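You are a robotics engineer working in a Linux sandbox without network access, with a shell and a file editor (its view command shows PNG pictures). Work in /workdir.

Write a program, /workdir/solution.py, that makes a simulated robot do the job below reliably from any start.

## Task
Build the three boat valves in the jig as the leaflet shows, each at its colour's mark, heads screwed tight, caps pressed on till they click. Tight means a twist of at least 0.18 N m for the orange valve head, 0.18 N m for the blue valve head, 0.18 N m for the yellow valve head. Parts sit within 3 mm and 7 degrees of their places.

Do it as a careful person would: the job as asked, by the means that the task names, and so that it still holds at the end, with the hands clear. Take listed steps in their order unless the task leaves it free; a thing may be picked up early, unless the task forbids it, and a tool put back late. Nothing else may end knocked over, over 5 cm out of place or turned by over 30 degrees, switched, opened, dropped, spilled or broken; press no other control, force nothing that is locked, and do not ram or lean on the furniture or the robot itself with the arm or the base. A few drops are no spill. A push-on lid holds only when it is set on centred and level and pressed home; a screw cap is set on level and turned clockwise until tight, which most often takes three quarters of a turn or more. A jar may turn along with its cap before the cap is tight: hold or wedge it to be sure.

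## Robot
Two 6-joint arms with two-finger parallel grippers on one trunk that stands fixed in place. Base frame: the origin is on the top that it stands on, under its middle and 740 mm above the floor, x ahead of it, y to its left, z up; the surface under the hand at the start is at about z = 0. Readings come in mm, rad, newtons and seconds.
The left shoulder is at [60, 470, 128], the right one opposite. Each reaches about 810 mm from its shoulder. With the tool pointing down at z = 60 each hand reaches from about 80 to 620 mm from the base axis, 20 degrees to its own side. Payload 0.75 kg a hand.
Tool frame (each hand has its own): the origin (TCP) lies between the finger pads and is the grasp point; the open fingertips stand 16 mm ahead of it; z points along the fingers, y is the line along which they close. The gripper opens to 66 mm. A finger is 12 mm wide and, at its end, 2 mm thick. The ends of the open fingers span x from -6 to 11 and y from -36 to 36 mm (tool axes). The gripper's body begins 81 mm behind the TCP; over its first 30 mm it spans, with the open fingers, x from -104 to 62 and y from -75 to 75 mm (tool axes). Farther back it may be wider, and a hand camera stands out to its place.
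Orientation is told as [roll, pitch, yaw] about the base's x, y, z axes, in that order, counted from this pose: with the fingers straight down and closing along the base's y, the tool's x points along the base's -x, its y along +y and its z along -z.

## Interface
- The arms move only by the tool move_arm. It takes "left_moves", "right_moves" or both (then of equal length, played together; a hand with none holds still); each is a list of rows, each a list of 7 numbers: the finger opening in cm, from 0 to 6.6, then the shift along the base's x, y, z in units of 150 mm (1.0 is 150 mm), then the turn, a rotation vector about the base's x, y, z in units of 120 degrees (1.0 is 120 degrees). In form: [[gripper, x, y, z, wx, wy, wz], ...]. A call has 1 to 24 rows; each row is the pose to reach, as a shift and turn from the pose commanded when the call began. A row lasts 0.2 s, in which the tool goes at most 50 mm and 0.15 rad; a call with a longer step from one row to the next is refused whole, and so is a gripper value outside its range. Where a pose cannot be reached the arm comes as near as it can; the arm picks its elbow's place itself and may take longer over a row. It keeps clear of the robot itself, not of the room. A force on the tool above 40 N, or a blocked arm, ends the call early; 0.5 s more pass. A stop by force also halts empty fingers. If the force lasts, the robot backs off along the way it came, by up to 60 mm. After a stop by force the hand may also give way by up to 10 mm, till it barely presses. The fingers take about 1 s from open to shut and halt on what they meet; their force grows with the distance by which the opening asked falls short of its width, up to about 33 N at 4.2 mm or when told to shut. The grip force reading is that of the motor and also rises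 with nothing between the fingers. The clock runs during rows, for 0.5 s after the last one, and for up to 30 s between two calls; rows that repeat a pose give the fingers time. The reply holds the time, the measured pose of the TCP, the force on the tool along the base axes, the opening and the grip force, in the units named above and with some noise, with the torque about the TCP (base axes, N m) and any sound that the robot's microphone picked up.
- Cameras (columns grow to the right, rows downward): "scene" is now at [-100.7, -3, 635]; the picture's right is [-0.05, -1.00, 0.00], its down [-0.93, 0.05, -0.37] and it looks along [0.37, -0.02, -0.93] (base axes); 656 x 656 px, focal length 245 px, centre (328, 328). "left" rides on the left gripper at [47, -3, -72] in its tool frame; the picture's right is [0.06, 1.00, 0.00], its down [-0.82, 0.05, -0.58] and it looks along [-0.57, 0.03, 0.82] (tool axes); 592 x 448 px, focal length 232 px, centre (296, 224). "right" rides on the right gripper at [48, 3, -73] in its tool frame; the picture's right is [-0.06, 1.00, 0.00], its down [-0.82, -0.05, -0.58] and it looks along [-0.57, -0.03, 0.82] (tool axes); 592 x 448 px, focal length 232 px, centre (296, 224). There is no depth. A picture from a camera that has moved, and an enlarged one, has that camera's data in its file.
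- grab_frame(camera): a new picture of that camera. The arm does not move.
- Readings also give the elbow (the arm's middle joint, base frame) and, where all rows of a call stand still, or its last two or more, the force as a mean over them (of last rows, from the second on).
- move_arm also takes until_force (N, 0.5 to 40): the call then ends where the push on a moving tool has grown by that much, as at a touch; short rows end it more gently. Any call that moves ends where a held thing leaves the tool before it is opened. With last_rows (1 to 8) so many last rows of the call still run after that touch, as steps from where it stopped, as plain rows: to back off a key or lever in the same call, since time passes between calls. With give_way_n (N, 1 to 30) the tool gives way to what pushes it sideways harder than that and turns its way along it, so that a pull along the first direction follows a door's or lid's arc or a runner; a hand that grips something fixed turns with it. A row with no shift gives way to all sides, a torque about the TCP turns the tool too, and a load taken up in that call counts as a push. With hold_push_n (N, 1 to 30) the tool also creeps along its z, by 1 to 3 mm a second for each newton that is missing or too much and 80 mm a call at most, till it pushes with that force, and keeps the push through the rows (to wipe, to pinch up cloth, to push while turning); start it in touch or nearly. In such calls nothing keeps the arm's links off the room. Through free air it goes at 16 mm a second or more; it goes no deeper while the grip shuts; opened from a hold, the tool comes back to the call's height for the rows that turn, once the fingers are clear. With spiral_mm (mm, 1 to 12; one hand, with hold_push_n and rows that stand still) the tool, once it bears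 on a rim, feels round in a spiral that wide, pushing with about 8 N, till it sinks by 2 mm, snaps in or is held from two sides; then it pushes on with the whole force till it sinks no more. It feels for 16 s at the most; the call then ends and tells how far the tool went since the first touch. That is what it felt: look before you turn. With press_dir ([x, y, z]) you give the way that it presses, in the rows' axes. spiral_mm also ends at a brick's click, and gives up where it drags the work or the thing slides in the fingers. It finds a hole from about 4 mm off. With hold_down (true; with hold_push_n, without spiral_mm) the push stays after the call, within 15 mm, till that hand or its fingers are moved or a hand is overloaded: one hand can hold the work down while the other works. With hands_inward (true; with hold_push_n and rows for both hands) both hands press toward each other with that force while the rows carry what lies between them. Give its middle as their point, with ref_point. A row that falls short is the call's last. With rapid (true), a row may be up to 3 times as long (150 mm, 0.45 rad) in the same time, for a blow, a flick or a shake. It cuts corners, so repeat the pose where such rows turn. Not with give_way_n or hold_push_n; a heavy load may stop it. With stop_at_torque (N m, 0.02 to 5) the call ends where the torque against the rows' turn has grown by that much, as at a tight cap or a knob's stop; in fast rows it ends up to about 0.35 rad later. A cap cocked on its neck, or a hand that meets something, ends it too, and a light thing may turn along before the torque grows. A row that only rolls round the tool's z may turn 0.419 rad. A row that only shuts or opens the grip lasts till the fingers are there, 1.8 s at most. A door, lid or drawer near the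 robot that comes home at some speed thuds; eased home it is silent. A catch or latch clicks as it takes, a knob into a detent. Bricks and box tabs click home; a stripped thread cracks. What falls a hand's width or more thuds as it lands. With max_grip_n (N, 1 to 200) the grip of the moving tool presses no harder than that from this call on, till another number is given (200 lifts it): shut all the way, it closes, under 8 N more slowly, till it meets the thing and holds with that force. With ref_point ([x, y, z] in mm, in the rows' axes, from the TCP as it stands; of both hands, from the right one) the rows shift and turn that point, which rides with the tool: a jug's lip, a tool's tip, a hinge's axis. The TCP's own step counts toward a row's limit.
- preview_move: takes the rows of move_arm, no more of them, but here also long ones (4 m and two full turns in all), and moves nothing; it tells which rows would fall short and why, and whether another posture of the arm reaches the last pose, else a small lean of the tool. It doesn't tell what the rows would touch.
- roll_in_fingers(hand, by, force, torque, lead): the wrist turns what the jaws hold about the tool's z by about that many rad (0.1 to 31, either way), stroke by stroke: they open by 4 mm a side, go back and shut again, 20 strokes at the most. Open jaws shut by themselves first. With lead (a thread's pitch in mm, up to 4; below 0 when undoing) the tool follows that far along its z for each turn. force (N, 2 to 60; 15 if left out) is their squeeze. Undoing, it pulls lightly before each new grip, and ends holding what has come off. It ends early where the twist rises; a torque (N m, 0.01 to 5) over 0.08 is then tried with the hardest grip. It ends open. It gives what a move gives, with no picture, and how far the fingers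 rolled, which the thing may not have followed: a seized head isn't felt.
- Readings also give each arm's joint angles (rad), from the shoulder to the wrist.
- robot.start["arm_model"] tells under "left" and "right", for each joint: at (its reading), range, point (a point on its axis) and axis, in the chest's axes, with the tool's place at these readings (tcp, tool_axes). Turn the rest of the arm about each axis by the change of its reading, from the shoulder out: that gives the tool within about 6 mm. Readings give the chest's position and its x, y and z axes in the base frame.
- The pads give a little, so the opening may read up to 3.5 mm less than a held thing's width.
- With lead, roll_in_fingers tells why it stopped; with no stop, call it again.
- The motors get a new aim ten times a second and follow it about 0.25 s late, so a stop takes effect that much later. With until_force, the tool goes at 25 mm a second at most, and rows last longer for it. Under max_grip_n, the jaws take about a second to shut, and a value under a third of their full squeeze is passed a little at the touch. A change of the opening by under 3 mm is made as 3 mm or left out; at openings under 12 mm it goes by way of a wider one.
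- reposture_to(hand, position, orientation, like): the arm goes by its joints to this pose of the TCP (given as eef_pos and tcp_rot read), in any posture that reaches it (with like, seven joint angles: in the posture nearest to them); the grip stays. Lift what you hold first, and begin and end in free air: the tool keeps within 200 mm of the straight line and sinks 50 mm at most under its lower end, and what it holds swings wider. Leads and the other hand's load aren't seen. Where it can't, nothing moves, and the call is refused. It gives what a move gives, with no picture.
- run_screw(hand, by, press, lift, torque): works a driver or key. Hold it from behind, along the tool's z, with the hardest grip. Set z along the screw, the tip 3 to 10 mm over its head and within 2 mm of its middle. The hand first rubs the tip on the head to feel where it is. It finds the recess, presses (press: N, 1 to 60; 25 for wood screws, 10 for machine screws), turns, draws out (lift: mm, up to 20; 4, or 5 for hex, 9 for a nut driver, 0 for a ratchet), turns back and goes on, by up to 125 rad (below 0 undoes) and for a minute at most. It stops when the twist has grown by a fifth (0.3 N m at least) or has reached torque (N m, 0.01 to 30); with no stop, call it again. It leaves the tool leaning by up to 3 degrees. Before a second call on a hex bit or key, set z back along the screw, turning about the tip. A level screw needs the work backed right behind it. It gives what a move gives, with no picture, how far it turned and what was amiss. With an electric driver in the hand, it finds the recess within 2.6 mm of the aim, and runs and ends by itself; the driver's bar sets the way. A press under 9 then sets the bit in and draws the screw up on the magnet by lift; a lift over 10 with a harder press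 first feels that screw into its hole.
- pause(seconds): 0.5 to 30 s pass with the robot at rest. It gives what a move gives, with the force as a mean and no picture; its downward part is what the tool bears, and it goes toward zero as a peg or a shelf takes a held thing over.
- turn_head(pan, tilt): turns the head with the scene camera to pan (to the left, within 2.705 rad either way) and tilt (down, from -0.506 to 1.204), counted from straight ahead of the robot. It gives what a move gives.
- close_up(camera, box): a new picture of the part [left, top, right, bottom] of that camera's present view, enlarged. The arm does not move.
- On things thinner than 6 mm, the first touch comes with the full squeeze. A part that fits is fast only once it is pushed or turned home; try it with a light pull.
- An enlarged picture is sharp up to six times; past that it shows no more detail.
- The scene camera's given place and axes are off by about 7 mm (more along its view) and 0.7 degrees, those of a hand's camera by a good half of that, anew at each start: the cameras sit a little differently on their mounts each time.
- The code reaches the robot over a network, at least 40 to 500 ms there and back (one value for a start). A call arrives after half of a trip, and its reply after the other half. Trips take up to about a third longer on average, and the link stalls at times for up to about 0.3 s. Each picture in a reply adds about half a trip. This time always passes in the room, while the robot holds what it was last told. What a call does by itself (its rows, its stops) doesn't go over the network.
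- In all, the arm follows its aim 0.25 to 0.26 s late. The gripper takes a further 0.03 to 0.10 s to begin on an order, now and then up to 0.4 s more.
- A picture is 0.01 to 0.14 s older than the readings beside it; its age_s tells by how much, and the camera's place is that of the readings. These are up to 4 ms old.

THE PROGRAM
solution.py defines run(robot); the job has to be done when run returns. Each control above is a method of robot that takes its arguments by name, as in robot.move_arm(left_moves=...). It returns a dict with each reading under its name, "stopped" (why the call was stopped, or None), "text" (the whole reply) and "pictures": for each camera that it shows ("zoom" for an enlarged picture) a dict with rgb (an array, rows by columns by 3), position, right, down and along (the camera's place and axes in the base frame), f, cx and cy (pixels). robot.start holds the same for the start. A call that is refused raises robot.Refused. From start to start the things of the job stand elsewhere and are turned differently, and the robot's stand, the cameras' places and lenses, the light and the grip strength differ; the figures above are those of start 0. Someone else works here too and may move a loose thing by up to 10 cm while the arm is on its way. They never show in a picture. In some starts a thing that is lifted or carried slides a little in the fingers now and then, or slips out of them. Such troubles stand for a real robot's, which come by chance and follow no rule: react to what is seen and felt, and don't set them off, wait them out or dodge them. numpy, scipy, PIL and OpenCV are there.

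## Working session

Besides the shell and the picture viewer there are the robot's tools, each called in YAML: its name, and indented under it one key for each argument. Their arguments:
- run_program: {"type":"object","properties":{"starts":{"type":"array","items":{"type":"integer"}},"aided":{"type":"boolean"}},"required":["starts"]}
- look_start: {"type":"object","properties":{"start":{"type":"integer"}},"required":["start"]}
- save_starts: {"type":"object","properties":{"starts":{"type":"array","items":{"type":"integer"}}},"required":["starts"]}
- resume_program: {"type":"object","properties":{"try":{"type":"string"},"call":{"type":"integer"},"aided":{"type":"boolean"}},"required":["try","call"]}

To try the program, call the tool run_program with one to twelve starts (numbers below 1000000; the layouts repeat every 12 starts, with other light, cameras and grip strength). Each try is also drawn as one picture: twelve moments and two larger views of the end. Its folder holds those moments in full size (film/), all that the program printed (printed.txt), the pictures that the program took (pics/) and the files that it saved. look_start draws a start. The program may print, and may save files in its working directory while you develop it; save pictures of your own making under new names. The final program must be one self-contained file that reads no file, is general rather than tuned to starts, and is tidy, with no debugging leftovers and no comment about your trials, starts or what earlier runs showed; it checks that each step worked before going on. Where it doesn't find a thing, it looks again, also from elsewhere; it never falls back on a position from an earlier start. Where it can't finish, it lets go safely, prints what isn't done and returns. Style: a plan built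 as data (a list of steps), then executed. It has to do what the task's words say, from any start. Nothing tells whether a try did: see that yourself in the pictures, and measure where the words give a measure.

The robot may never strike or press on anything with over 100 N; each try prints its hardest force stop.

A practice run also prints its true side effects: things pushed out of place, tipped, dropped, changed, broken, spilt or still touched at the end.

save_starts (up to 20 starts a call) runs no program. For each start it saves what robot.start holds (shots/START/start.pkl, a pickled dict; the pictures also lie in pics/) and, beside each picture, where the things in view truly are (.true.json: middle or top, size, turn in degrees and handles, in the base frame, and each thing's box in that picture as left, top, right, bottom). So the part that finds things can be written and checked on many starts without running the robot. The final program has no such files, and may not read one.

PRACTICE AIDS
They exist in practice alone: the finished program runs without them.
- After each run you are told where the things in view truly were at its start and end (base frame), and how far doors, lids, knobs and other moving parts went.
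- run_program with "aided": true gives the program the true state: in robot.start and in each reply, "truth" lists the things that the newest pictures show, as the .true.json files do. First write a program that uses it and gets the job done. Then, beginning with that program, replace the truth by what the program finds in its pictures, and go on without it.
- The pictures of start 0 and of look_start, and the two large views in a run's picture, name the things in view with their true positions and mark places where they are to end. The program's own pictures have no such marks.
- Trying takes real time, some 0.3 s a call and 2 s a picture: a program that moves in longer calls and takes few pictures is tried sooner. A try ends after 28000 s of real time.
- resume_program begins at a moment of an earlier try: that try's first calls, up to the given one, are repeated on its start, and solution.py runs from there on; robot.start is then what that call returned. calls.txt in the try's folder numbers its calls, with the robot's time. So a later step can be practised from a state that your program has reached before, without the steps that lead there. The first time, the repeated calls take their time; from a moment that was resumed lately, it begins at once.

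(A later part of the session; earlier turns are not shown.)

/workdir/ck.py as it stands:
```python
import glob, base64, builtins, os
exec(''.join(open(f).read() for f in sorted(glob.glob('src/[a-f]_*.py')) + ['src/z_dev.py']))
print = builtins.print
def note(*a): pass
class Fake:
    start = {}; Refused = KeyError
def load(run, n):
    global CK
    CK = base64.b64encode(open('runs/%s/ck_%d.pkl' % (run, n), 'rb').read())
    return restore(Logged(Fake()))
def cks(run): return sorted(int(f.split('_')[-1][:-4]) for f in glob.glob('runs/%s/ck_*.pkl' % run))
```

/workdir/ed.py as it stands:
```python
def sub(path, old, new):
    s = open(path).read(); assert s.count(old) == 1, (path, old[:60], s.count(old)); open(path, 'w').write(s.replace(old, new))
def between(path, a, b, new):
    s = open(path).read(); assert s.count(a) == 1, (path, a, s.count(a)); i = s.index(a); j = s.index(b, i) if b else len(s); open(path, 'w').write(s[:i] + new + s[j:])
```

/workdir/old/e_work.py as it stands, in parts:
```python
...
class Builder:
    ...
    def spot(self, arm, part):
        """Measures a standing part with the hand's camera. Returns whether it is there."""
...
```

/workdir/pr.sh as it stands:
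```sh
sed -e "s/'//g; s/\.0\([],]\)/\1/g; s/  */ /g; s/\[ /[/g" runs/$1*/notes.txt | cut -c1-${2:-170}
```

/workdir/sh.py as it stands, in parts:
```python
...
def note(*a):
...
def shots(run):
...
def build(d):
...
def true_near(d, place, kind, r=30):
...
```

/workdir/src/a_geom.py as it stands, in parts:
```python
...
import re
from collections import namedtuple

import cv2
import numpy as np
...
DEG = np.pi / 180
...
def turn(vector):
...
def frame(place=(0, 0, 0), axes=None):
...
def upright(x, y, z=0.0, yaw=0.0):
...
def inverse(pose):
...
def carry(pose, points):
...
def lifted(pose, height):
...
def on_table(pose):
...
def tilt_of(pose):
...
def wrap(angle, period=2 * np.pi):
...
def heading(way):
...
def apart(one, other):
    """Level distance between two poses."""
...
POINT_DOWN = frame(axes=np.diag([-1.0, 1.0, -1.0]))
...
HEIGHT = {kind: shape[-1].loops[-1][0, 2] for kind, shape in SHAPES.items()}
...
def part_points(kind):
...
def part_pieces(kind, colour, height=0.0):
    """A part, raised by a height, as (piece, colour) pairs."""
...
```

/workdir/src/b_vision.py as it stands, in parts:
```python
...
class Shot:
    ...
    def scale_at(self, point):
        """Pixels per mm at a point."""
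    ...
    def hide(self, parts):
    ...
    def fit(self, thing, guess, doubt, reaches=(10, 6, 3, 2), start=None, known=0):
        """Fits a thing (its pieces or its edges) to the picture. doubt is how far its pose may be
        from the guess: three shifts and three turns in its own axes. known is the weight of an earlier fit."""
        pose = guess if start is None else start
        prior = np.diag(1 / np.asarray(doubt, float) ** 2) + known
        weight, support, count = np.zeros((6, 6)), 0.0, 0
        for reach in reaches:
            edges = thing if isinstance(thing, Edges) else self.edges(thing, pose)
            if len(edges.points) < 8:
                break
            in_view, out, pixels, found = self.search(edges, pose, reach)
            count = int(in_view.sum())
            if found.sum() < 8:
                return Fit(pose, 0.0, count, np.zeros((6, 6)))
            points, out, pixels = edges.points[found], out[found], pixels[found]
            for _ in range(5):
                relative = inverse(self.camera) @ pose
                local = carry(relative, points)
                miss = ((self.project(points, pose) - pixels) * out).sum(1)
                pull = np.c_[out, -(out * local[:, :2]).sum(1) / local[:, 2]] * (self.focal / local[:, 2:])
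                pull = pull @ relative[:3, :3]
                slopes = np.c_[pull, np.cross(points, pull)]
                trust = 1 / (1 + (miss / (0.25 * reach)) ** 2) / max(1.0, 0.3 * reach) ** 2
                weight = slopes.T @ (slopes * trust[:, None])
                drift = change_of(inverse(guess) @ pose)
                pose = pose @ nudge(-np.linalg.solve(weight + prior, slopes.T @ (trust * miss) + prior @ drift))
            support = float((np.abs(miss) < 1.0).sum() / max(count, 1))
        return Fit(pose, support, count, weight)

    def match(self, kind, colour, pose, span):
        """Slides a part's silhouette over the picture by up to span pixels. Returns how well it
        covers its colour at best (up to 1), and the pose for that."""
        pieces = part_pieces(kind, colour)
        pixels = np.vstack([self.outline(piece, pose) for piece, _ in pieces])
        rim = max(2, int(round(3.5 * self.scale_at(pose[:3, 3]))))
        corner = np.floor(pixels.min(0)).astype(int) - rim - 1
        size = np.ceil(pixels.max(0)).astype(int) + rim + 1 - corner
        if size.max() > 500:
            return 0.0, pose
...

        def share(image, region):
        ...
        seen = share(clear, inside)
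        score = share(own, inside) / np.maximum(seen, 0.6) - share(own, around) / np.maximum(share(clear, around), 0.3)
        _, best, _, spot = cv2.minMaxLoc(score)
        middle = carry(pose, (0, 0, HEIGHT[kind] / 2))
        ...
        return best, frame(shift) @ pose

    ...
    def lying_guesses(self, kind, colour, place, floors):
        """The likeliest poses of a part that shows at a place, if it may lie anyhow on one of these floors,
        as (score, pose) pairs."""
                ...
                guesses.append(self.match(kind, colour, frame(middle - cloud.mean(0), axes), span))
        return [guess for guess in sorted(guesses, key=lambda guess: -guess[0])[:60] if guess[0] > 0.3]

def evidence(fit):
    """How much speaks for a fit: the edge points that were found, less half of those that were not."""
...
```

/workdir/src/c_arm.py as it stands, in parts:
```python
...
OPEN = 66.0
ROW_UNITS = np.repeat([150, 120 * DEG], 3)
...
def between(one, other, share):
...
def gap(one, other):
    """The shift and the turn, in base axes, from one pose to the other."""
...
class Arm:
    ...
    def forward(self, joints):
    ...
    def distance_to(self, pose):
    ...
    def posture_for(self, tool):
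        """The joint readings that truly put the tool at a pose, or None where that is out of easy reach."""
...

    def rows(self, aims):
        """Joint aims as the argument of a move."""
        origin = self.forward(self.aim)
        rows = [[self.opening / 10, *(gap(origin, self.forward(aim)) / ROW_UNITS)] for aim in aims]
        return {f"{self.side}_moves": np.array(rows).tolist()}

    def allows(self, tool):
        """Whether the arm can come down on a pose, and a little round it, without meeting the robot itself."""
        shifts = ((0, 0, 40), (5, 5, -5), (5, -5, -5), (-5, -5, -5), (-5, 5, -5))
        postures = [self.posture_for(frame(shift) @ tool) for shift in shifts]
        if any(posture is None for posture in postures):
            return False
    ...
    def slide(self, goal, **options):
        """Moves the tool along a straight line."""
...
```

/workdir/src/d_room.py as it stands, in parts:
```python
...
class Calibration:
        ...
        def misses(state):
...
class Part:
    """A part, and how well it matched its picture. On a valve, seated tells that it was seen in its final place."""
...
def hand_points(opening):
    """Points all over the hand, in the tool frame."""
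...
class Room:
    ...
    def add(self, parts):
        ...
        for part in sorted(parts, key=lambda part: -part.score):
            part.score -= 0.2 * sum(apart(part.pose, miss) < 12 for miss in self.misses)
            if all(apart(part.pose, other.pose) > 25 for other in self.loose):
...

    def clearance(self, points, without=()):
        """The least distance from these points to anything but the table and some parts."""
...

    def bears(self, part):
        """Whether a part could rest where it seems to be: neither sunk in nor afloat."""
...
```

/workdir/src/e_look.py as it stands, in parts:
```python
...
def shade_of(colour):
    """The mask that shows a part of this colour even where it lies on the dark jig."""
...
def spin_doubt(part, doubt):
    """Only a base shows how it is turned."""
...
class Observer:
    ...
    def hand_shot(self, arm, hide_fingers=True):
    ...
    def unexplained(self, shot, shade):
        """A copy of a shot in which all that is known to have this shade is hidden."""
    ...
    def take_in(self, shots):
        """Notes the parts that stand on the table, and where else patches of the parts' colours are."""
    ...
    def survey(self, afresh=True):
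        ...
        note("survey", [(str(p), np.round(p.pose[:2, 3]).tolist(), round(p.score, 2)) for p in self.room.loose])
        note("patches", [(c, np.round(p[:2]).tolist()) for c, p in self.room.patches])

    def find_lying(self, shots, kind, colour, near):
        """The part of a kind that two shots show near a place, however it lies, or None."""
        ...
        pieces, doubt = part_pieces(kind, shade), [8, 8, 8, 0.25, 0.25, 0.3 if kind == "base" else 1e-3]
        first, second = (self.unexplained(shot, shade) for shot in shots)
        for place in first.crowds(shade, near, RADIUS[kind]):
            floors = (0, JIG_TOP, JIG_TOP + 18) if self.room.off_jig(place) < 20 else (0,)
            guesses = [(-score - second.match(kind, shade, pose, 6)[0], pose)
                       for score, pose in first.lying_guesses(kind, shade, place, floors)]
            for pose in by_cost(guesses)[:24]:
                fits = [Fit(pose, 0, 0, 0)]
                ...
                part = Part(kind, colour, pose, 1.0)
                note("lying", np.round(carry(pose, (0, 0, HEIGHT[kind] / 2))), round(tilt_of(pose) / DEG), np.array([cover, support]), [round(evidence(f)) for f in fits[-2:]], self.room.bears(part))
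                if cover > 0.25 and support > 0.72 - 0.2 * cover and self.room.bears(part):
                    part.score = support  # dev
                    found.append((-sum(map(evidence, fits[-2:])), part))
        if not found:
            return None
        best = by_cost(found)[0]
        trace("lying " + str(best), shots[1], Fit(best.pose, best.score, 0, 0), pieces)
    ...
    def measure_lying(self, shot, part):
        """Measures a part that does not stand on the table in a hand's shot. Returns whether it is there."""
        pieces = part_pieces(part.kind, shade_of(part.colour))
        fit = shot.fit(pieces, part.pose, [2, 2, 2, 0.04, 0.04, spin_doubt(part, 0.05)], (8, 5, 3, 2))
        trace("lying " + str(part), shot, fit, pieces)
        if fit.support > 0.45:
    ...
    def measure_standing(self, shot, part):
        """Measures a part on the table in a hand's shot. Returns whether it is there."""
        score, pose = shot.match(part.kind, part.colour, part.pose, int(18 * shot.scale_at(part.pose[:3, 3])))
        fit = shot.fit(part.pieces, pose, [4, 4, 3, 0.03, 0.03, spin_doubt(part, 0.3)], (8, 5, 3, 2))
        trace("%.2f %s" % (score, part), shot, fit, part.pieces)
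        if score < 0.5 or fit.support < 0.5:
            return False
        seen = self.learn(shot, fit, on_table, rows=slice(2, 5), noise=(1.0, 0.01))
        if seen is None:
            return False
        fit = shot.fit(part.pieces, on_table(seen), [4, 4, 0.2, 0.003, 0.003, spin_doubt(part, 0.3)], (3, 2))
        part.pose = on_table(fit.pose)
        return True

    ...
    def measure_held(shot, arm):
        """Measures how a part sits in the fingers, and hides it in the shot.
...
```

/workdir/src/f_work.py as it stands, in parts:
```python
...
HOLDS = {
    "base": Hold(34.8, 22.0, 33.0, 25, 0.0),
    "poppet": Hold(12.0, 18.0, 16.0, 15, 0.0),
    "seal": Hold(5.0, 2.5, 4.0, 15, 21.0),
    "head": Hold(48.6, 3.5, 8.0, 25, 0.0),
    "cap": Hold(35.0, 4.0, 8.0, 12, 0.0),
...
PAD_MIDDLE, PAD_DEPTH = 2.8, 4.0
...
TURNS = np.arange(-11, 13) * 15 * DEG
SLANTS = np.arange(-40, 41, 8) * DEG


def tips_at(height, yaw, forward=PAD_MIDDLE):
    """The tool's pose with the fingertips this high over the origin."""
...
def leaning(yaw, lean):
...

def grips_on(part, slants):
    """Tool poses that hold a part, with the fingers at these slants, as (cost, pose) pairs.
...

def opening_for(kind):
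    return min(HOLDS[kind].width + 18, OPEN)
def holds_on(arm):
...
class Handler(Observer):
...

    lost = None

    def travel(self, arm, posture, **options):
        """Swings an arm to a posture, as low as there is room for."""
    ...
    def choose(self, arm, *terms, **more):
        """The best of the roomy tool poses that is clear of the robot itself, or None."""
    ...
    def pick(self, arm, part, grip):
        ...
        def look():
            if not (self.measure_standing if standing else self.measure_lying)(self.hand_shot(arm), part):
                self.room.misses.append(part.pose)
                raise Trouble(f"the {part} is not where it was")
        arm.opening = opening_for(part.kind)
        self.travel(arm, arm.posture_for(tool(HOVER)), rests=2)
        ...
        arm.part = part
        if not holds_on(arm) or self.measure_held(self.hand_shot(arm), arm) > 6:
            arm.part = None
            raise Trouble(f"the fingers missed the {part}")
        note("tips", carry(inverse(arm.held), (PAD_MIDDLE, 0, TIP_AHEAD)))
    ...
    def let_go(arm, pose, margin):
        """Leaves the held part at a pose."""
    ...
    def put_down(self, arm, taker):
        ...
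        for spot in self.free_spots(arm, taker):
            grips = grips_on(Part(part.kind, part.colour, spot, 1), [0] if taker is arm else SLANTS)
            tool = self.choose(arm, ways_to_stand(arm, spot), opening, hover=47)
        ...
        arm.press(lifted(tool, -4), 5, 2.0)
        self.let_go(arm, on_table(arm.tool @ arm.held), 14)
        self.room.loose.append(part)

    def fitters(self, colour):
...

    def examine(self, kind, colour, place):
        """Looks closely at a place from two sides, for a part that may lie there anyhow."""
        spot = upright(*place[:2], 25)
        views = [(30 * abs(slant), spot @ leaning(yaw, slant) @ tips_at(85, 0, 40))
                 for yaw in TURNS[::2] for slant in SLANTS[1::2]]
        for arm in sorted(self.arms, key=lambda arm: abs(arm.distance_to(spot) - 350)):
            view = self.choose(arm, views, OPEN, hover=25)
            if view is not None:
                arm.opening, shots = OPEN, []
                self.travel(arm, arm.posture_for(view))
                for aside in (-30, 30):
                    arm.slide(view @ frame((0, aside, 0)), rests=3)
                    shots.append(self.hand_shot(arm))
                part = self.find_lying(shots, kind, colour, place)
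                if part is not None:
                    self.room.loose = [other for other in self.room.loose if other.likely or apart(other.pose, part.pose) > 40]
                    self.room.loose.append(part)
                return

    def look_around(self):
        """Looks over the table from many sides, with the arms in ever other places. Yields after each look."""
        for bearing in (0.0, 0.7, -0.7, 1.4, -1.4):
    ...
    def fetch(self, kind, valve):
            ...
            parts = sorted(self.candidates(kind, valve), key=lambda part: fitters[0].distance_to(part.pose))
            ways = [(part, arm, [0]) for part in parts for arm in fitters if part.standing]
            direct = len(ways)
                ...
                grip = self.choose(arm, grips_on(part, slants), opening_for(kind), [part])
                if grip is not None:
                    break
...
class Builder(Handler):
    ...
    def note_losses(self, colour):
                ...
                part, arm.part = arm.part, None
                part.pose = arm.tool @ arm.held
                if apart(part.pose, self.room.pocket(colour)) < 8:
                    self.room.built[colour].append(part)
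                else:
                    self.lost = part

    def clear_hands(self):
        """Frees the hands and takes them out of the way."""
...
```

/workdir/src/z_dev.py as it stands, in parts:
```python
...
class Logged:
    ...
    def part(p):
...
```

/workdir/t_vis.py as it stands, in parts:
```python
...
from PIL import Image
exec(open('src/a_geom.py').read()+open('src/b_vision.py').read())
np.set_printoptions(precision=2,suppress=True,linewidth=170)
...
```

```bash
cd /workdir && python3 - <<'EOF'
from ed import *
V='src/b_vision.py'
sub(V,'''        score = share(own, inside) / np.maximum(seen, 0.6) - share(own, around) / np.maximum(share(clear, around), 0.3)
''','''        score = share(own, inside) / np.maximum(seen, 0.05) - np.maximum(1 - seen / 0.6, 0)
        score -= share(own, around) / np.maximum(share(clear, around), 0.3)
''')
sub(V,'if guess[0] > 0.3]','if guess[0] > 0.15]')
EOF
python3 t_ly1.py 29 32 114 115 30 116
```

```text
29 head [242.0, -20.0, 46.0] 43 crowds [[243.0, -5.0]]
     [244. -23.  29.] 97 [0.48 0.31] [-2, -2] False
     [245. -16.  25.] 67 [0.69 0.3 ] [-1, -7] False
     [237. -22.  17.] 113 [0.53 0.28] [-11, -4] False
     [244. -24.  34.] 89 [0.49 0.28] [-15, 0] True
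32 head [242.0, -20.0, 46.0] 43 crowds [[241.0, -11.0]]
     [241. -15.  16.] 64 [0.39 0.28] [-1, -9] False
     [240. -12.  11.] 132 [0.21 0.28] [-2, -9] False
     [241. -16.  21.] 68 [0.36 0.26] [-2, -10] False
     [244. -25.  30.] 90 [0.32 0.27] [-1, -12] False
114 head [299.0, -146.0, 45.0] 59 crowds [[287.0, -135.0]]
     [ 302. -128.   11.] 108 [0.32 0.33] [8, -10] False
     [ 309. -132.   13.] 85 [0.38 0.31] [-8, 1] False
     [ 298. -132.   21.] 93 [0.51 0.3 ] [4, -12] False
     [ 299. -132.   14.] 75 [0.46 0.27] [8, -22] False
115 head [299.0, -146.0, 45.0] 59 crowds [[294.0, -140.0]]
     [ 293. -143.   43.] 132 [0.64 0.4 ] [8, 13] True
     [ 307. -142.   16.] 87 [0.46 0.4 ] [21, -3] False
     [ 293. -143.   43.] 132 [0.64 0.38] [2, 11] True
     [ 307. -143.   26.] 108 [0.63 0.36] [-8, 15] False
30 head [242.0, -20.0, 46.0] 43 crowds [[251.0, -15.0]]
     [243. -17.  47.] 42 [0.67 0.8 ] [62, 35] True
     [243. -16.  47.] 43 [0.67 0.79] [60, 35] True
     [243. -17.  46.] 38 [0.66 0.57] [31, 20] True
     [245. -17.  46.] 22 [0.59 0.39] [13, 3] True
116 head [299.0, -146.0, 45.0] 59 crowds [[283.0, -134.0]]
     [ 300. -143.   45.] 61 [0.5  0.82] [86, 73] True
     [ 302. -139.   40.] 111 [0.59 0.35] [14, -8] True
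     [ 299. -142.   44.] 91 [0.51 0.33] [7, -9] True
     [ 299. -122.   21.] 98 [0.54 0.32] [5, -7] False
```

```bash
cd /workdir && python3 - <<'EOF'
from ed import *
V='src/b_vision.py'; L='src/e_look.py'; R='src/d_room.py'
sub(V,'''        return [guess for guess in sorted(guesses, key=lambda guess: -guess[0])[:60] if guess[0] > 0.15]
''','''        return [guess for guess in sorted(guesses, key=lambda guess: -guess[0]) if guess[0] > 0.15]
''')
sub(L,'''            guesses = [(-score - second.match(kind, shade, pose, 6)[0], pose)
                       for score, pose in first.lying_guesses(kind, shade, place, floors)]
''','''            guesses = (guess for guess in first.lying_guesses(kind, shade, place, floors) if self.room.has_room(kind, guess[1]))
            guesses = [(-score - second.match(kind, shade, pose, 6)[0], pose) for score, pose in islice(guesses, 80)]
''')
sub(L,'[:24]:','[:30]:')
sub(L,'cover > 0.25 and support > 0.72 - 0.2 * cover and','cover > 0.2 and support > 0.62 and')
sub(R,'''    def bears(self, part):''','''    def has_room(self, kind, pose):
        """Whether a part at about this pose would be clear of all that is surely there."""
        return self.clearance(carry(pose, part_points(kind)), [part for part in self.loose if not part.likely]) > -8

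    def bears(self, part):''')
sub('src/a_geom.py','from collections import namedtuple\n','from collections import namedtuple\nfrom itertools import islice\n')
EOF
time python3 t_lying.py
```

```text
24 12 1898 head None got (array([363., -73.,  15.]), 176, np.float64(0.87)) 1.7s
32 13 975 head ([242.0, -20.0, 46.0], 43) got None 2.0s
108 20 3122 head ([58.0, -196.0, 19.0], 144) got (array([  68., -197.,   15.]), 173, np.float64(0.86)) 1.6s
114 22 1203 head ([299.0, -146.0, 45.0], 59) got None 2.5s
pos 57/60 neg 58/59 time mean 1.8 max 11.8
scores ok [np.float64(0.72), np.float64(0.74), np.float64(0.75), np.float64(0.77), np.float64(0.77), np.float64(0.77), np.float64(0.79), np.float64(0.79), np.float64(0.8), np.float64(0.81), np.float64(0.81), np.float64(0.81), np.float64(0.82), np.float64(0.82)]
real	1m50.795s
user	3m34.296s
sys	0m1.122s
```

```bash
cd /workdir && for r in 14:960:1400 16:1040:1260 20:3060:3260; do IFS=: read s a b <<EOF
$r
EOF
echo "--- $s"; sh pr.sh 028_start$s 175 | awk -v a=$a -v b=$b '{ if (match($0,/^\[[0-9]+\]/)) n=substr($0,2,RLENGTH-2)+0; if (n>=a && n<=b) print }' | grep "DROP\|fetch\|spot\|#.*lying\|#.*held\|gripped\|head:" | sed 's/ yaw [-0-9.]* / /g; s/ n [0-9]* / /' | cut -c1-150; done
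```

```text
--- 14
[967] fetch blue head right True slant 0
blue head: the blue head is not where it was
[987] #150 lying blue head sup 0.92 [-52.17 -127.45 25.98] tilt 174.9 TRUE [-50, -126, 14] tilt 180 err [-2.32 -2.67 -1.96]
[991] fetch blue head right False slant 40
[994] #151 lying blue head sup 0.93 [-53.16 -128.18 26.06] tilt 178.4 TRUE [-50, -126, 14] tilt 180 err [-3.12 -2.56 -1.93]
[996] #152 lying blue head sup 0.95 [-52.97 -128.14 25.74] tilt 179.3 TRUE [-50, -126, 14] tilt 180 err [-2.85 -2.27 -2.26]
[1003] gripped 48.1 22.5
[1004] #153 held blue head sup 0.80 [-52.66 -128.01 25.34] tilt 179.3 TRUE [-51, -126, 14] tilt 180 err [-1.5 -2.07 -2.66]
[1007] spot [45. -165.] 99.78860418466543
[1022] fetch blue head right True slant 0
blue head: the blue head is not where it was
[1037] #155 lying blue head sup 0.91 [51.05 -163.08 21.77] tilt 90.4 TRUE [45, -174, 25] tilt 90 err [-2.76 0.04 -3.34]
[1039] fetch blue head left False slant 22
[1042] #156 lying blue head sup 0.91 [48.59 -162.52 24.75] tilt 90.3 TRUE [45, -174, 25] tilt 90 err [-5.29 0.66 -0.33]
[1044] #157 lying blue head sup 0.98 [48.28 -162.43 25.16] tilt 90.2 TRUE [45, -174, 25] tilt 90 err [-5.58 0.73 0.11]
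[1050] gripped 47.9 21.8
[1051] #158 held blue head sup 0.91 [49.21 -163.25 24.68] tilt 90.1 TRUE [46, -175, 24] tilt 90 err [-5.64 0.9 0.65]
[1054] spot [150. 60.] 66.21502022118273
[1068] fetch blue head left True slant 0
blue head: the blue head is not where it was
[1078] fetch blue head left True slant 0
blue head: the blue head is not where it was
[1095] #161 lying blue head sup 0.90 [137.14 8.28 28.86] tilt 172.9 TRUE [143, 7, 14] tilt 175 err [-4.29 0.54 0.97]
[1096] fetch blue head left False slant 40
[1098] #162 lying blue head sup 0.94 [137.14 8.29 28.48] tilt 179.3 TRUE [143, 7, 14] tilt 175 err [-5.69 1.24 0.49]
[1100] #163 lying blue head sup 0.89 [137.04 7.65 27.88] tilt 179.6 TRUE [143, 7, 14] tilt 175 err [-6.04 0.7 -0.12]
[1105] gripped 48.7 22.4
[1106] #164 held blue head sup 0.72 [136.04 8.1 27.76] tilt 179.6 TRUE [141, 8, 14] tilt 180 err [-5.04 0.05 -0.24]
[1109] spot [150. 60.] 99.33647112087245
[1124] fetch blue head left True slant 0
blue head: the blue head is not where it was
[1135] fetch blue head left True slant 0
blue head: the blue head is not where it was
[1150] #167 lying blue head sup 0.74 [169.85 21.53 17.06] tilt 43.7 TRUE [173, 19, 18] tilt 138 err [-8.04 -5.83 9.17]
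[1151] fetch blue head left False slant 40
[1153] #168 lying blue head sup 0.67 [170.47 21.59 17.63] tilt 43.5 TRUE [173, 19, 18] tilt 138 err [-7.4 -5.73 9.77]
[1155] #169 lying blue head sup 0.61 [170.05 21.65 16.95] tilt 40.5 TRUE [173, 19, 18] tilt 138 err [-7.64 -5.13 9.6 ]
[1174] gripped 47.7 22.1
[1175] #170 held blue head sup 0.42 [170.32 21.87 16.77] tilt 40.0 TRUE [173, 19, 18] tilt 138 err [-7.35 -4.82 9.49]
blue head: the fingers missed the blue head
[1183] fetch blue head left True slant 0
blue head: the blue head is not where it was
[1198] #172 lying blue head sup 0.74 [169.73 21.18 17.45] tilt 44.2 TRUE [173, 19, 18] tilt 138 err [-8.14 -6.27 9.48]
[1199] fetch blue head left False slant 40
[1201] #173 lying blue head sup 0.67 [170.47 21.35 17.5 ] tilt 42.8 TRUE [173, 19, 18] tilt 138 err [-7.3 -5.87 9.78]
[1203] #174 lying blue head sup 0.59 [170.25 21.39 16.91] tilt 39.9 TRUE [173, 19, 18] tilt 138 err [-7.41 -5.28 9.65]
[1208] gripped 47.7 22.4
[1209] #175 held blue head sup 0.47 [170.33 21.56 16.9 ] tilt 39.2 TRUE [173, 19, 18] tilt 138 err [-7.26 -5. 9.75]
[1212] spot [150. 60.] 0.0
[1219] fetch blue head left True slant 0
blue head: the blue head is not where it was
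[1226] fetch yellow head right True slant 0
[1237] gripped 47.7 21.9
[1238] #179 held yellow head sup 0.80 [419.62 -247.86 1.34] tilt 0.5 TRUE [420, -250, 14] tilt 0 err [-0.26 2.18 1.34]
DROP 1244 yellow head [271. -92. 80.] off -50 [([199, -64, 16], 163)]
yellow head: dropped on purpose
yellow head: the yellow head is not where it was set
[1276] #189 lying yellow head sup 0.91 [190.95 -63.22 30.11] tilt 159.6 TRUE [199, -64, 16] tilt 163 err [-3.18 1.14 0.99]
[1277] fetch yellow head right False slant 40
[1279] #190 lying yellow head sup 0.86 [192.38 -64.21 29.21] tilt 159.8 TRUE [199, -64, 16] tilt 163 err [-1.79 -0.03 0.07]
[1281] #191 lying yellow head sup 0.94 [192.69 -64.34 28.49] tilt 161.9 TRUE [199, -64, 16] tilt 163 err [-1.95 -0.3 -0.82]
[1290] gripped 48.1 22.6
[1291] #192 held yellow head sup 0.79 [192.19 -65.24 27.76] tilt 161.9 TRUE [198, -65, 16] tilt 163 err [-1.47 -0.17 -1.55]
[1294] spot [150. -60.] 81.96745425988789
[1311] fetch yellow head right True slant 0
yellow head: the yellow head is not where it was
[1321] fetch yellow head right True slant 0
yellow head: the yellow head is not where it was
[1338] #195 lying yellow head sup 0.89 [139.7 -9.56 26.43] tilt 173.8 TRUE [143, -10, 14] tilt 180 err [-4.76 0.8 -1.49]
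[1339] fetch yellow head right False slant 32
[1342] #196 lying yellow head sup 0.91 [139.67 -10.63 27.07] tilt 178.2 TRUE [143, -10, 14] tilt 180 err [-3.7 -0.39 -0.92]
[1344] #197 lying yellow head sup 0.90 [139.44 -11.13 26.45] tilt 179.3 TRUE [143, -10, 14] tilt 180 err [-3.4 -1.06 -1.55]
[1351] gripped 48.5 22.6
[1352] #198 held yellow head sup 0.84 [138.75 -11.76 26.71] tilt 179.4 TRUE [142, -11, 14] tilt 180 err [-3.1 -0.74 -1.29]
[1356] spot [150. -60.] 107.41565105199157
[1371] fetch yellow head right True slant 0
yellow head: the yellow head is not where it was
[1387] #200 lying yellow head sup 0.93 [171.33 18.98 28. ] tilt 140.9 TRUE [170, 11, 18] tilt 140 err [-3.56 0.63 -0.87]
[1389] fetch yellow head right False slant 40
[1392] #201 lying yellow head sup 0.81 [171.04 17.65 29.19] tilt 139.9 TRUE [170, 11, 18] tilt 140 err [-4.2 -0.69 0.48]
[1394] #202 lying yellow head sup 0.85 [171.69 18.25 28.87] tilt 142.0 TRUE [170, 11, 18] tilt 140 err [-3.29 0.2 -0.16]
[1400] gripped 47.2 22.2
--- 16
[1040] fetch orange head left False slant 40
orange head: the orange head is not where it was
[1057] #123 lying orange head sup 0.92 [372.58 -160.09 28.86] tilt 173.7 TRUE [370, -154, 15] tilt 176 err [2.31 -4.57 -0.06]
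[1059] fetch orange head left False slant 40
[1062] #124 lying orange head sup 0.99 [375.6 -159.25 28.35] tilt 179.4 TRUE [370, -154, 15] tilt 176 err [5.63 -5.11 -0.65]
[1064] #125 lying orange head sup 0.91 [375.76 -159.37 28.14] tilt 179.7 TRUE [370, -154, 15] tilt 176 err [5.74 -5.3 -0.86]
[1087] gripped 47.5 21.8
[1088] #126 held orange head sup 0.67 [377.12 -162.35 26.87] tilt 179.4 TRUE [372, -156, 14] tilt 180 err [4.97 -6.33 -1.13]
[1091] spot [150. 60.] 99.5516848347253
[1106] fetch orange head left True slant 0
orange head: the orange head is not where it was
[1119] fetch orange head left True slant 0
orange head: the orange head is not where it was
[1134] #129 lying orange head sup 0.90 [171.13 25.76 28.88] tilt 177.5 TRUE [166, 28, 14] tilt 180 err [5.75 -2.25 0.89]
[1135] fetch orange head left False slant 40
[1137] #130 lying orange head sup 0.91 [170.85 24.6 28.63] tilt 178.9 TRUE [166, 28, 14] tilt 180 err [5.11 -3.38 0.63]
[1139] #131 lying orange head sup 0.70 [170.55 23.32 27.53] tilt 178.8 TRUE [166, 28, 14] tilt 180 err [4.34 -4.9 -0.47]
[1145] gripped 47.9 22.6
[1146] #132 held orange head sup 0.61 [170.2 21.49 27.21] tilt 178.5 TRUE [167, 28, 14] tilt 180 err [2.85 -6.67 -0.79]
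[1149] spot [150. 60.] 100.62214589585099
[1164] fetch orange head left True slant 0
orange head: the orange head is not where it was
[1180] #134 lying orange head sup 0.87 [149.16 68.09 25.43] tilt 89.9 TRUE [154, 61, 25] tilt 90 err [5.41 -2.45 0.44]
[1181] fetch orange head left False slant 32
[1184] #135 lying orange head sup 0.87 [147.99 67.73 24.98] tilt 89.3 TRUE [154, 61, 25] tilt 90 err [4.2 -2.85 0.14]
[1186] #136 lying orange head sup 0.86 [147.97 67.5 25.02] tilt 89.2 TRUE [154, 61, 25] tilt 90 err [4.23 -3.02 0.22]
[1191] gripped 47.9 22.0
[1192] #137 held orange head sup 0.85 [148.9 67.65 25.97] tilt 89.6 TRUE [154, 62, 25] tilt 90 err [5.15 -3.9 1.08]
[1195] spot [150. 60.] 17.158433371300152
[1213] fetch orange head left True slant 0
[1224] gripped 47.9 22.8
[1225] #140 held orange head sup 0.60 [150.9 59.46 0.99] tilt 0.2 TRUE [146, 62, 14] tilt 0 err [4.92 -2.59 0.99]
[1230] #141 held orange head sup 0.58 [275.68 141.89 68.83] tilt 0.5 TRUE [271, 145, 83] tilt 1 err [4.65 -2.99 -0.17]
--- 20
blue head: the blue head is not where it was set
[3079] #162 lying blue head sup 0.89 [131.27 -135.4 36.07] tilt 175.2 TRUE [132, -135, 34] tilt 0 err [0.18 -1.14 -11.89]
[3080] fetch blue head right False slant 40
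[3083] #163 lying blue head sup 0.95 [131.11 -133.7 35.22] tilt 175.2 TRUE [132, -135, 34] tilt 0 err [-0.07 0.48 -12.73]
[3085] #164 lying blue head sup 0.92 [130.87 -133.24 35.32] tilt 175.3 TRUE [132, -135, 34] tilt 0 err [-0.28 1. -12.63]
[3090] gripped 48.3 26.6
[3091] #165 held blue head sup 0.85 [129.4 -132.33 35.19] tilt 175.2 TRUE [131, -135, 34] tilt 0 err [-0.75 1.88 -12.76]
[3094] spot [45. -165.] 99.55122907433056
blue head: the right hand was stopped: stopped in row 3 (right hand): the held thing left the tool; the commanded pose is now the measured one
[3105] fetch blue head right True slant 0
blue head: the blue head is not where it was
[3122] #167 lying blue head sup 0.89 [67.38 -198.04 28.58] tilt 176.0 TRUE [58, -196, 19] tilt 144 err [10.33 -1.89 -4.38]
[3123] fetch blue head right False slant 40
[3126] #168 lying blue head sup 0.54 [67.16 -197.53 26.47] tilt 172.6 TRUE [58, -196, 19] tilt 144 err [10.94 -1.81 -6.41]
[3128] #169 lying blue head sup 0.52 [66.23 -197.11 26.33] tilt 176.6 TRUE [58, -196, 19] tilt 144 err [9.04 -0.95 -6.64]
[3137] gripped 48.3 27.1
[3138] #170 held blue head sup 0.60 [67.27 -194.47 26.86] tilt 176.9 TRUE [69, -196, 14] tilt 179 err [-0.99 1.73 -1.12]
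[3141] spot [45. -195.] 97.96227108038002
[3156] fetch blue head right True slant 0
blue head: the blue head is not where it was
[3171] #172 lying blue head sup 0.90 [41.08 -194.32 23.93] tilt 90.3 TRUE [53, -201, 25] tilt 90 err [0.48 0.19 -1.13]
[3172] fetch blue head right False slant 42
[3175] #173 lying blue head sup 0.80 [38.8 -193.22 24.08] tilt 89.6 TRUE [53, -201, 25] tilt 90 err [-1.78 1.32 -0.82]
[3177] #174 lying blue head sup 0.76 [39.09 -193.6 24.67] tilt 89.6 TRUE [53, -201, 25] tilt 90 err [-1.5 0.92 -0.24]
[3185] gripped 47.8 27.5
[3186] #175 held blue head sup 0.80 [38.88 -193.86 25.05] tilt 89.7 TRUE [53, -201, 25] tilt 90 err [-1.7 0.69 0.12]
[3189] spot [45. -195.] 9.792742624124276
[3205] fetch blue head right True slant 0
[3215] gripped 47.8 26.9
[3216] #178 held blue head sup 0.65 [47.81 -194.9 0.47] tilt 0.1 TRUE [49, -195, 14] tilt 0 err [-1.17 0.09 0.47]
[3221] #179 held blue head sup 0.64 [169.69 -102.71 63.75] tilt 0.0 TRUE [170, -102, 77] tilt 0 err [-0.31 -0.72 0.75]
```

```bash
cd /workdir && sh pr.sh 028_start19 260 | awk '{ if (match($0,/^\[[0-9]+\]/)) n=substr($0,2,RLENGTH-2)+0; if (n>=300 && n<=345) print }' | grep -v "patches\|preview\|travel\|TEXT\|\] lying" | cut -c1-260; sh pr.sh 028_start20 200 | grep -n "cannot be reached" | head -3; python3 - <<'EOF'
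from ck import *
print([c for c in cks('028_start20') if 450<c<700])
EOF
```

```text
[306] survey [(blue head, [161, -222], 0.95), (yellow head, [353, -336], 0.94), (yellow cap, [132, -309], 0.93), (orange head, [407, -210], 0.93), (white poppet, [398, 264], 0.91), (blue cap, [264, -560], 0.9), (orange cap, [248, -441], 0.89), (black seal, [59
[312] #57 lying white poppet sup 0.94 n 0 [354.85 109.82 13.29] yaw -108.2 tilt 107.9 TRUE [348, 101, 9] yaw -71.0 tilt 106 err [3.27 -3.02 0.28]
[314] fetch white poppet right False slant 32
[317] #58 lying white poppet sup 0.77 n 48 [354.91 110.95 12.72] yaw -108.0 tilt 107.6 TRUE [348, 101, 9] yaw -71.0 tilt 106 err [3.36 -1.92 -0.22]
[319] #59 lying white poppet sup 0.89 n 56 [355.35 112.41 11.72] yaw -107.5 tilt 106.6 TRUE [348, 101, 9] yaw -71.0 tilt 106 err [3.87 -0.54 -0.99]
[327] press 5.9/0/-2/0.5 5.9/0/-1/0.5 4.3/0/-2/0.4 4.5/0/1/1.0 1.0/0/-1/1.6 1.0/0/1/0.9 0.1/0/2/0.3
[329] gripped 17.1 15.4
blue poppet: the fingers missed the white poppet
[335] survey [(blue head, [161, -222], 0.95), (yellow head, [353, -336], 0.94), (yellow cap, [132, -309], 0.93), (orange head, [407, -210], 0.93), (white poppet, [398, 264], 0.92), (blue cap, [264, -560], 0.9), (orange cap, [248, -441], 0.89), (black seal, [59
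[341] #60 lying white poppet sup 0.95 n 0 [354.4 110.2 12.83] yaw -107.4 tilt 107.8 TRUE [347, 101, 9] yaw -73.0 tilt 106 err [3.98 -2.7 -0.13]
[343] fetch white poppet right False slant 32
1295:yellow seal: the black seal cannot be reached
1363:yellow seal: the black seal cannot be reached
1442:yellow seal: the black seal cannot be reached
[460, 575, 684]
```

```bash
cd /workdir && grep "^\[306\] survey" runs/028_start19/notes.txt | cut -c200-520; sh pr.sh 028_start20 200 | grep -B7 "cannot be reached" | grep -v patches | head -12 | cut -c1-200; python3 - <<'EOF'
from sh import *
d=[s for s in shots('028_start19') if s['n']==319][0]
print([(t['name'],t['centre']) for t in d['truth'] if 'seal' in t['name'] or 'poppet' in t['name']])
print([(p['kind'],p['pose'][:3,3].round(),round(p['score'],2)) for p in d['loose'] if p['kind'] in('seal','poppet')], d['tool'], d['width'])
EOF
```

```text
.0], 0.91), ('blue cap', [264.0, -560.0], 0.9), ('orange cap', [248.0, -441.0], 0.89), ('black seal', [594.0, 257.0], 0.72), ('black seal', [172.0, 333.0], 0.72)]
[2064] preview 
[2064] travel right 22 3
[2071] lying [([117, 41, 13], 35, np.float64(0.75)), ([117, 41, 13], 35, np.float64(0.75)), ([117, 41, 13], 35, np.float64(0.75)), ([117, 41, 13], 35, np.float64(0.75))]
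[2071] #140 lying black seal sup 0.75 n 0 [117. 41.3 13.15] yaw 148.1 tilt 34.9 TRUE [116, 42, 16] yaw -61.0 tilt 146 err [-0.87 0.62 0.43]
[2071] travel right 44 1
[2074] preview row 7, 8, 9, 10, 11 (row 7: joint 6 at its end (1 is at the shoulder); short by 23.0 mm and 1.187 rad; another posture of the arm reaches the last pos
[2075] preview row 7, 8, 9, 10, 11 (row 7: joint 6 at its end (1 is at the shoulder); short by 21.0 mm and 1.134 rad; another posture of the arm reaches the last pos
yellow seal: the black seal cannot be reached
--
[2179] preview 
[2179] travel right 22 3
[2186] lying [([117, 41, 14], 35, np.float64(0.77)), ([117, 41, 13], 35, np.float64(0.77)), ([117, 41, 13], 35, np.float64(0.74)), ([117, 41, 13], 35, np.float64(0.76)), ([117, 41, 13], 35, np.float64
[('white poppet', [394.0, 267.0, 13.0]), ('black seal', [590.0, 259.0, 4.0]), ('white poppet', [271.0, -7.0, 46.0]), ('black seal', [169.0, 337.0, 4.0]), ('white poppet', [348.0, 101.0, 9.0]), ('black seal', [374.0, 89.0, 4.0])]
[('poppet', array([398., 264.,   0.]), 0.91), ('seal', array([594., 257.,   0.]), 0.72), ('seal', array([172., 333.,   0.]), 0.72), ('poppet', array([355., 111.,  13.]), np.float64(0.94))] [[ -0.25  -0.96   0.16 350.1 ]
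 [ -0.81   0.29   0.51  91.51]
 [ -0.53  -0.    -0.85  46.27]
 [  0.     0.     0.     1.  ]] 29.8
```

```bash
cd /workdir && cat runs/02[78]*/notes.txt runs/030*/notes.txt | grep "preview row" | sed 's/^\[[0-9]*\] preview //; s/^row [0-9, ]* (/(/; s/row [0-9]*/row N/; s/short by.*//' | sort | uniq -c | sort -rn | head; python3 - <<'EOF'
import pickle,numpy as np
np.set_printoptions(precision=2,suppress=True,linewidth=200)
L=pickle.load(open('runs/028_start20/log.pkl','rb'))
for e in L:
    if e['n'] in (2073,): print({k:e['reply'][k] for k in e['reply'] if 'joint' in k})
    if e['n']==2074: print(e['reply']['text']); print({k:np.array(v) for k,v in e['args'].items()})
from ck import *
B=load('028_start20',[c for c in cks('028_start20') if c<2071][-1]); print(B.arms[0].limits.T)
EOF
```

```text
     61 (row N: joint 6 at its end (1 is at the shoulder); 
     25 (row N: the arm would meet the robot's body; 
{'left_joint angles': [0.014, -0.316, 0.0, 1.873, -0.003, 1.548, 0.038], 'right_joint angles': [0.012, -0.307, 0.0, 1.854, -0.002, 1.559, 0.037], "right joints allow a turn about the tool's z of": [2.967, -2.967]}
left hand would fall short: row 7, 8, 9, 10, 11 (row 7: joint 6 at its end (1 is at the shoulder); short by 23.0 mm and 1.187 rad; another posture of the arm reaches the last pose)
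{'left_moves': array([[ 6.6 ,  0.13, -0.32, -0.17,  0.06, -0.01, -0.21],
       [ 6.6 ,  0.18, -0.72, -0.33,  0.11, -0.03, -0.43],
       [ 6.6 ,  0.13, -1.16, -0.48,  0.17, -0.05, -0.65],
       [ 6.6 , -0.05, -1.63, -0.64,  0.23, -0.07, -0.88],
       [ 6.6 , -0.38, -2.08, -0.79,  0.29, -0.11, -1.12],
       [ 6.6 , -0.86, -2.45, -0.95,  0.37, -0.16, -1.35],
       [ 6.6 , -1.47, -2.69, -1.12, -0.37,  0.18,  1.27],
       [ 6.6 , -1.44, -2.66, -1.42, -0.37,  0.18,  1.27],
       [ 6.6 , -1.44, -2.72, -1.42, -0.37,  0.18,  1.27],
       [ 6.6 , -1.5 , -2.72, -1.42, -0.37,  0.18,  1.27],
       [ 6.6 , -1.5 , -2.66, -1.42, -0.37,  0.18,  1.27]])}
[[-3.05 -1.82  0.03 -3.05 -1.83 -3.05]
 [ 3.05  1.22  3.11  3.05  2.2   3.05]]
```

```bash
cd /workdir && python3 - <<'EOF'
from ed import *
A='src/a_geom.py'; V='src/b_vision.py'; C='src/c_arm.py'; L='src/e_look.py'; R='src/d_room.py'; F='src/f_work.py'
between(C,'    def rows(self, aims):','    def allows(','''    def rows(self, aims):
        """Joint aims as the argument of a move. A turn runs on past half a turn."""
        origin, changes = self.forward(self.aim), [np.zeros(6)]
        for aim in aims:
            change = gap(origin, self.forward(aim))
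            if change[3:] @ changes[-1][3:] < -1:
                change[3:] *= 1 - 2 * np.pi / np.linalg.norm(change[3:])
            changes.append(change)
        return {f"{self.side}_moves": [[self.opening / 10, *(change / ROW_UNITS).tolist()] for change in changes[1:]]}

''')
# room
sub(R,'part.score -= 0.2 * sum(apart(part.pose, miss) < 12 for miss in self.misses)','part.score -= 0.35 * sum(apart(part.pose, miss) < 20 for miss in self.misses)')
sub(R,'''    def clearance(self''','''    def put(self, part):
        """Takes in a part that is surely there, in place of what was doubtful at its spot."""
        self.loose = [other for other in self.loose if apart(other.pose, part.pose) > (20 if other.likely else 40)]
        self.loose.append(part)
        if part.standing:
            self.misses = [miss for miss in self.misses if apart(miss, part.pose) > 25]

    def clearance(self''')
# looking
sub(L,'''        pieces = part_pieces(part.kind, shade_of(part.colour))
        fit = shot.fit(pieces, part.pose, [2, 2, 2, 0.04, 0.04, spin_doubt(part, 0.05)], (8, 5, 3, 2))
''','''        pieces, up = part_pieces(part.kind, shade_of(part.colour)), np.r_[part.pose[2, :3], 0, 0, 0]
        fit = shot.fit(pieces, part.pose, [2, 2, 2, 0.04, 0.04, spin_doubt(part, 0.05)], (8, 5, 3, 2), known=2 * np.outer(up, up))
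''')
sub(L,'''        """Measures a part on the table in a hand's shot. Returns whether it is there."""
        score, pose = shot.match(part.kind, part.colour, part.pose, int(18 * shot.scale_at(part.pose[:3, 3])))
        fit = shot.fit(part.pieces, pose, [4, 4, 3, 0.03, 0.03, spin_doubt(part, 0.3)], (8, 5, 3, 2))
''','''        """Measures a part on the table in a hand's shot. Returns whether it is there, the right way up."""
        score, pose = shot.match(part.kind, part.colour, part.pose, int(18 * shot.scale_at(part.pose[:3, 3])))
        doubt = [4, 4, 3, 0.03, 0.03, spin_doubt(part, 0.3)]
        fit = shot.fit(part.pieces, pose, doubt, (8, 5, 3, 2))
''')
sub(L,'''        if score < 0.5 or fit.support < 0.5:
            return False
''','''        if score < 0.5 or fit.support < 0.5:
            return False
        if part.kind != "seal":
            flipped = shot.fit(part.pieces, lifted(pose, HEIGHT[part.kind]) @ POINT_DOWN, doubt, (8, 5, 3, 2))
            note("flipped", part.kind, round(evidence(fit)), round(evidence(flipped)), round(flipped.support, 2))
            if evidence(flipped) > 1.1 * evidence(fit):
                return False
''')
# grips
sub(F,'SLANTS = np.arange(-40, 41, 8) * DEG\n','SLANTS = np.arange(-48, 49, 8) * DEG\nTOPPLES = 52 * DEG      # a part that leans by less than this falls upright\n')
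between(F,'def grips_on(','def opening_for','''def grips_on(part, most_lean):
    """Tool poses that hold a part, as (cost, pose) pairs. The fingers close across the part's axis and
    not far from level; the less they lean away from that axis, the better."""
    hold, tilt = HOLDS[part.kind], tilt_of(part.pose)
    seat = frame(part.pose[:3, 3]) @ leaning(heading(part.pose[:3, 2]), -tilt)
    points, floor = hand_points(hold.width), max(part.points[:, 2].min(), 0)
    for yaw in TURNS[np.abs(np.sin(tilt) * np.sin(TURNS)) < (0.7 if part.kind == "seal" else 0.4)]:
        leans = wrap(np.arctan2(np.sin(tilt) * np.cos(yaw), np.cos(tilt)) + SLANTS)
        for lean in leans[np.abs(leans) < most_lean]:
            height = np.interp(abs(lean), (0, np.pi / 2), (hold.tips + PAD_DEPTH, hold.across))
            tool = seat @ lifted(leaning(yaw, lean), height) @ tips_at(-PAD_DEPTH, 0) @ frame((0, -hold.aside, 0))
            sunk = floor + 2.4 - carry(tool, points)[:, 2].min()
            if sunk < 4:
                yield 30 * abs(lean) + 10 * abs(tool[2, 1]), lifted(tool, max(sunk, 0))


def ways_to_stand(arm, spot):
    """Tool poses that stand the held part on a spot, as (cost, pose) pairs. A part that is held too far
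    askew for that is left to fall upright, or else is laid on its side."""
    lean, level = np.arctan2(arm.held[0, 2], -arm.held[2, 2]), inverse(arm.held)
    side = np.sign(lean) * np.pi / 2
    rests = [lean - np.clip(lean, -slant, slant) for slant in SLANTS[-4:]] + [side] * int(abs(lean - side) < SLANTS[-1])
    for rest in set(rests):
        tool = frame(axes=turn(-rest * level[:3, 1])) @ level
        tool = lifted(tool, -carry(tool @ arm.held, part_points(arm.part.kind))[:, 2].min())
        cost = 30 * abs(rest) if abs(rest) < TOPPLES else 50 + 100 * abs(rest - side)
        if rest == 0 or carry(tool, hand_points(arm.width))[:, 2].min() > 0:
            yield from ((cost, spot @ upright(0, 0, 0, yaw) @ tool) for yaw in TURNS)


''')
sub(F,'''                self.room.misses.append(part.pose)
''','''                self.room.misses.append(part.pose)
                self.lost = part
''')
sub(F,'''        if not holds_on(arm) or self.measure_held(self.hand_shot(arm), arm) > 6:
            arm.part = None
''','''        if not holds_on(arm) or (self.measure_held(self.hand_shot(arm), arm) > 6 and standing):
            arm.part, self.lost = None, part
''')
sub(F,'grips = grips_on(Part(part.kind, part.colour, spot, 1), [0] if taker is arm else SLANTS)','grips = grips_on(Part(part.kind, part.colour, spot, 1), DEG if taker is arm else np.pi)')
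sub(F,'''        self.let_go(arm, on_table(arm.tool @ arm.held), 14)
        self.room.loose.append(part)
''','''        pose = arm.tool @ arm.held
        self.let_go(arm, on_table(pose), 14)
        if tilt_of(pose) < 20 * DEG:
            self.room.put(part)
        else:
            self.lost = part
''')
between(F,'    def examine(','    def look_around(','''    def examine(self, kind, colour, place):
        """Looks closely at a place for a part that may lie there anyhow, each time from another side."""
        spot, self.side_seen = upright(*place[:2], 25), self.side_seen + 2.4
        views = [(30 * abs(slant) + 2 * np.cos(yaw - self.side_seen), spot @ leaning(yaw, slant) @ tips_at(85, 0, 22))
                 for yaw in TURNS[::2] for slant in SLANTS[2:-2:2]]
        for arm in sorted(self.arms, key=lambda arm: abs(arm.distance_to(spot) - 350)):
            view = self.choose(arm, views, OPEN, hover=25)
            if view is not None:
                arm.opening, shots = OPEN, []
                self.travel(arm, arm.posture_for(view))
                for aside in (-30, 30):
                    arm.slide(view @ frame((0, aside, 0)), rests=3)
                    shots.append(self.hand_shot(arm))
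                part = self.find_lying(shots, kind, colour, place)
                if part is not None:
                    self.room.put(part)
                    shots[0].hide([part])
                    self.take_in(shots[:1])
                return

''')
sub(F,'    lost = None\n','    lost, side_seen = None, 0.0\n')
between(F,'            ways = [(part, arm, [0])','                if grip is not None:','''            ways = [(part, arm, DEG) for part in parts for arm in fitters if part.standing]
            direct = len(ways)
            ways += [(part, arm, tilt_of(part.pose) - 28 * DEG) for part in parts for arm in fitters + others]
            ways += [(part, arm, np.pi) for arms in (fitters, others) for part in parts for arm in arms]
            for index, (part, arm, most_lean) in enumerate(ways):
                grip = self.choose(arm, grips_on(part, most_lean), opening_for(kind), [part])
''')
sub(F,'        for _ in range(5):\n            parts = sorted(','        for _ in range(6):\n            parts = sorted(')
sub(L,'''        note("patches", [(c, np.round(p[:2]).tolist()) for c, p in self.room.patches])''','''        note("patches", sorted({(c, *(np.round(p[:2] / 20) * 20).astype(int).tolist()) for c, p in self.room.patches}))''')
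sub(L,'''                note("lying", np.round(carry(pose, (0, 0, HEIGHT[kind] / 2))), round(tilt_of(pose) / DEG), np.array([cover, support]), [round(evidence(f)) for f in fits[-2:]], self.room.bears(part))
''','''                tried.append((round(sum(map(evidence, fits[-2:]))), np.round(carry(pose, (0, 0, HEIGHT[kind] / 2))).tolist(), round(tilt_of(pose) / DEG), round(cover, 2), round(support, 2), self.room.bears(part)))  # dev
''')
sub(L,'''        first, second = (self.unexplained(shot, shade) for shot in shots)
''','''        first, second = (self.unexplained(shot, shade) for shot in shots)
        tried = []  # dev
''')
sub(L,'''        if not found:
            return None
''','''        note("lying", len(tried), sorted(tried, reverse=True)[:1])
        if not found:
            return None
''')
sub(L,'                    part.score = support  # dev\n','')
EOF
cat > t_flip.py <<'EOF'
from sh import *
import sh, os, re
res={}
for run in sorted(os.path.basename(r) for r in glob.glob('runs/026*')+glob.glob('runs/028*')+glob.glob('runs/030*')):
    if not os.path.exists('runs/%s/shots.pkl'%run): continue
    S={s['n']:s for s in shots(run)}
    for l in open('runs/%s/notes.txt'%run):
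        m=re.match(r"\[(\d+)\] #\d+ [-\d.]+ (\w+) (\w+) sup \S+ n \d+ \[(.*?)\]",l)
        if not m or m.group(3)=='seal': continue
        d=S[int(m.group(1))]
        if run=='028_start14' and d['n']>1398: continue
        shot,B=build(d); at=np.array(m.group(4).split(),float); c=[p for p in B.room.loose if p.kind==m.group(3) and p.colour==m.group(2)]
        if not c: continue
        part=min(c,key=lambda p:np.linalg.norm(p.pose[:2,3]-at[:2])); out=[]
        sh.note=lambda *x: out.append(x) if x[0]=='flipped' else None
        B.learn=lambda *a,**k: None
        B.measure_standing(shot,part); t=true_near(d,at,part.kind,20)
        if out and t: res.setdefault((part.kind,'up' if t['tilt']<8 else 'flip' if t['tilt']>170 else 'other'),[]).append((out[0][3]/max(out[0][2],1),run,d['n'],out[0][2:]))
for k,v in sorted(res.items()):
    v.sort(); print(k,len(v),'ratio q',np.quantile([x[0] for x in v],(0,.1,.5,.9,1)), v[-2:] if k[1]=='up' else v[:2])
EOF
time python3 t_flip.py
```

```text
('base', 'up') 170 ratio q [-0.39 -0.23 -0.1  -0.05 -0.01] [(-0.0196078431372549, '026_start4', 83, (153, -3, 0.31)), (-0.012987012987012988, '028_start19', 165, (154, -2, 0.32))]
('cap', 'flip') 64 ratio q [1.03 1.08 1.39 1.61 2.  ] [(1.0263157894736843, '028_start13', 1333, (76, 78, 0.81)), (1.0389610389610389, '028_start13', 1423, (77, 80, 0.82))]
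('cap', 'up') 92 ratio q [0.44 0.49 0.53 0.58 0.69] [(0.6363636363636364, '030_start24', 1112, (44, 28, 0.58)), (0.6851851851851852, '026_start4', 663, (54, 37, 0.62))]
('head', 'flip') 1 ratio q [2.04 2.04 2.04 2.04 2.04] [(2.037037037037037, '028_start14', 970, (54, 110, 0.96))]
('head', 'other') 1 ratio q [1.79 1.79 1.79 1.79 1.79] [(1.7894736842105263, '028_start20', 3108, (57, 102, 0.94))]
('head', 'up') 114 ratio q [-0.37 -0.24  0.46  0.58  0.72] [(0.7160493827160493, '026_start6', 852, (81, 58, 0.69)), (0.7169811320754716, '026_start4', 482, (106, 76, 0.74))]
('poppet', 'up') 162 ratio q [-0.57 -0.26 -0.13  0.06  0.16] [(0.15151515151515152, '028_start22', 558, (33, 5, 0.44)), (0.1590909090909091, '028_start22', 402, (44, 7, 0.48))]
real	0m28.664s
user	0m24.922s
sys	0m1.216s
```

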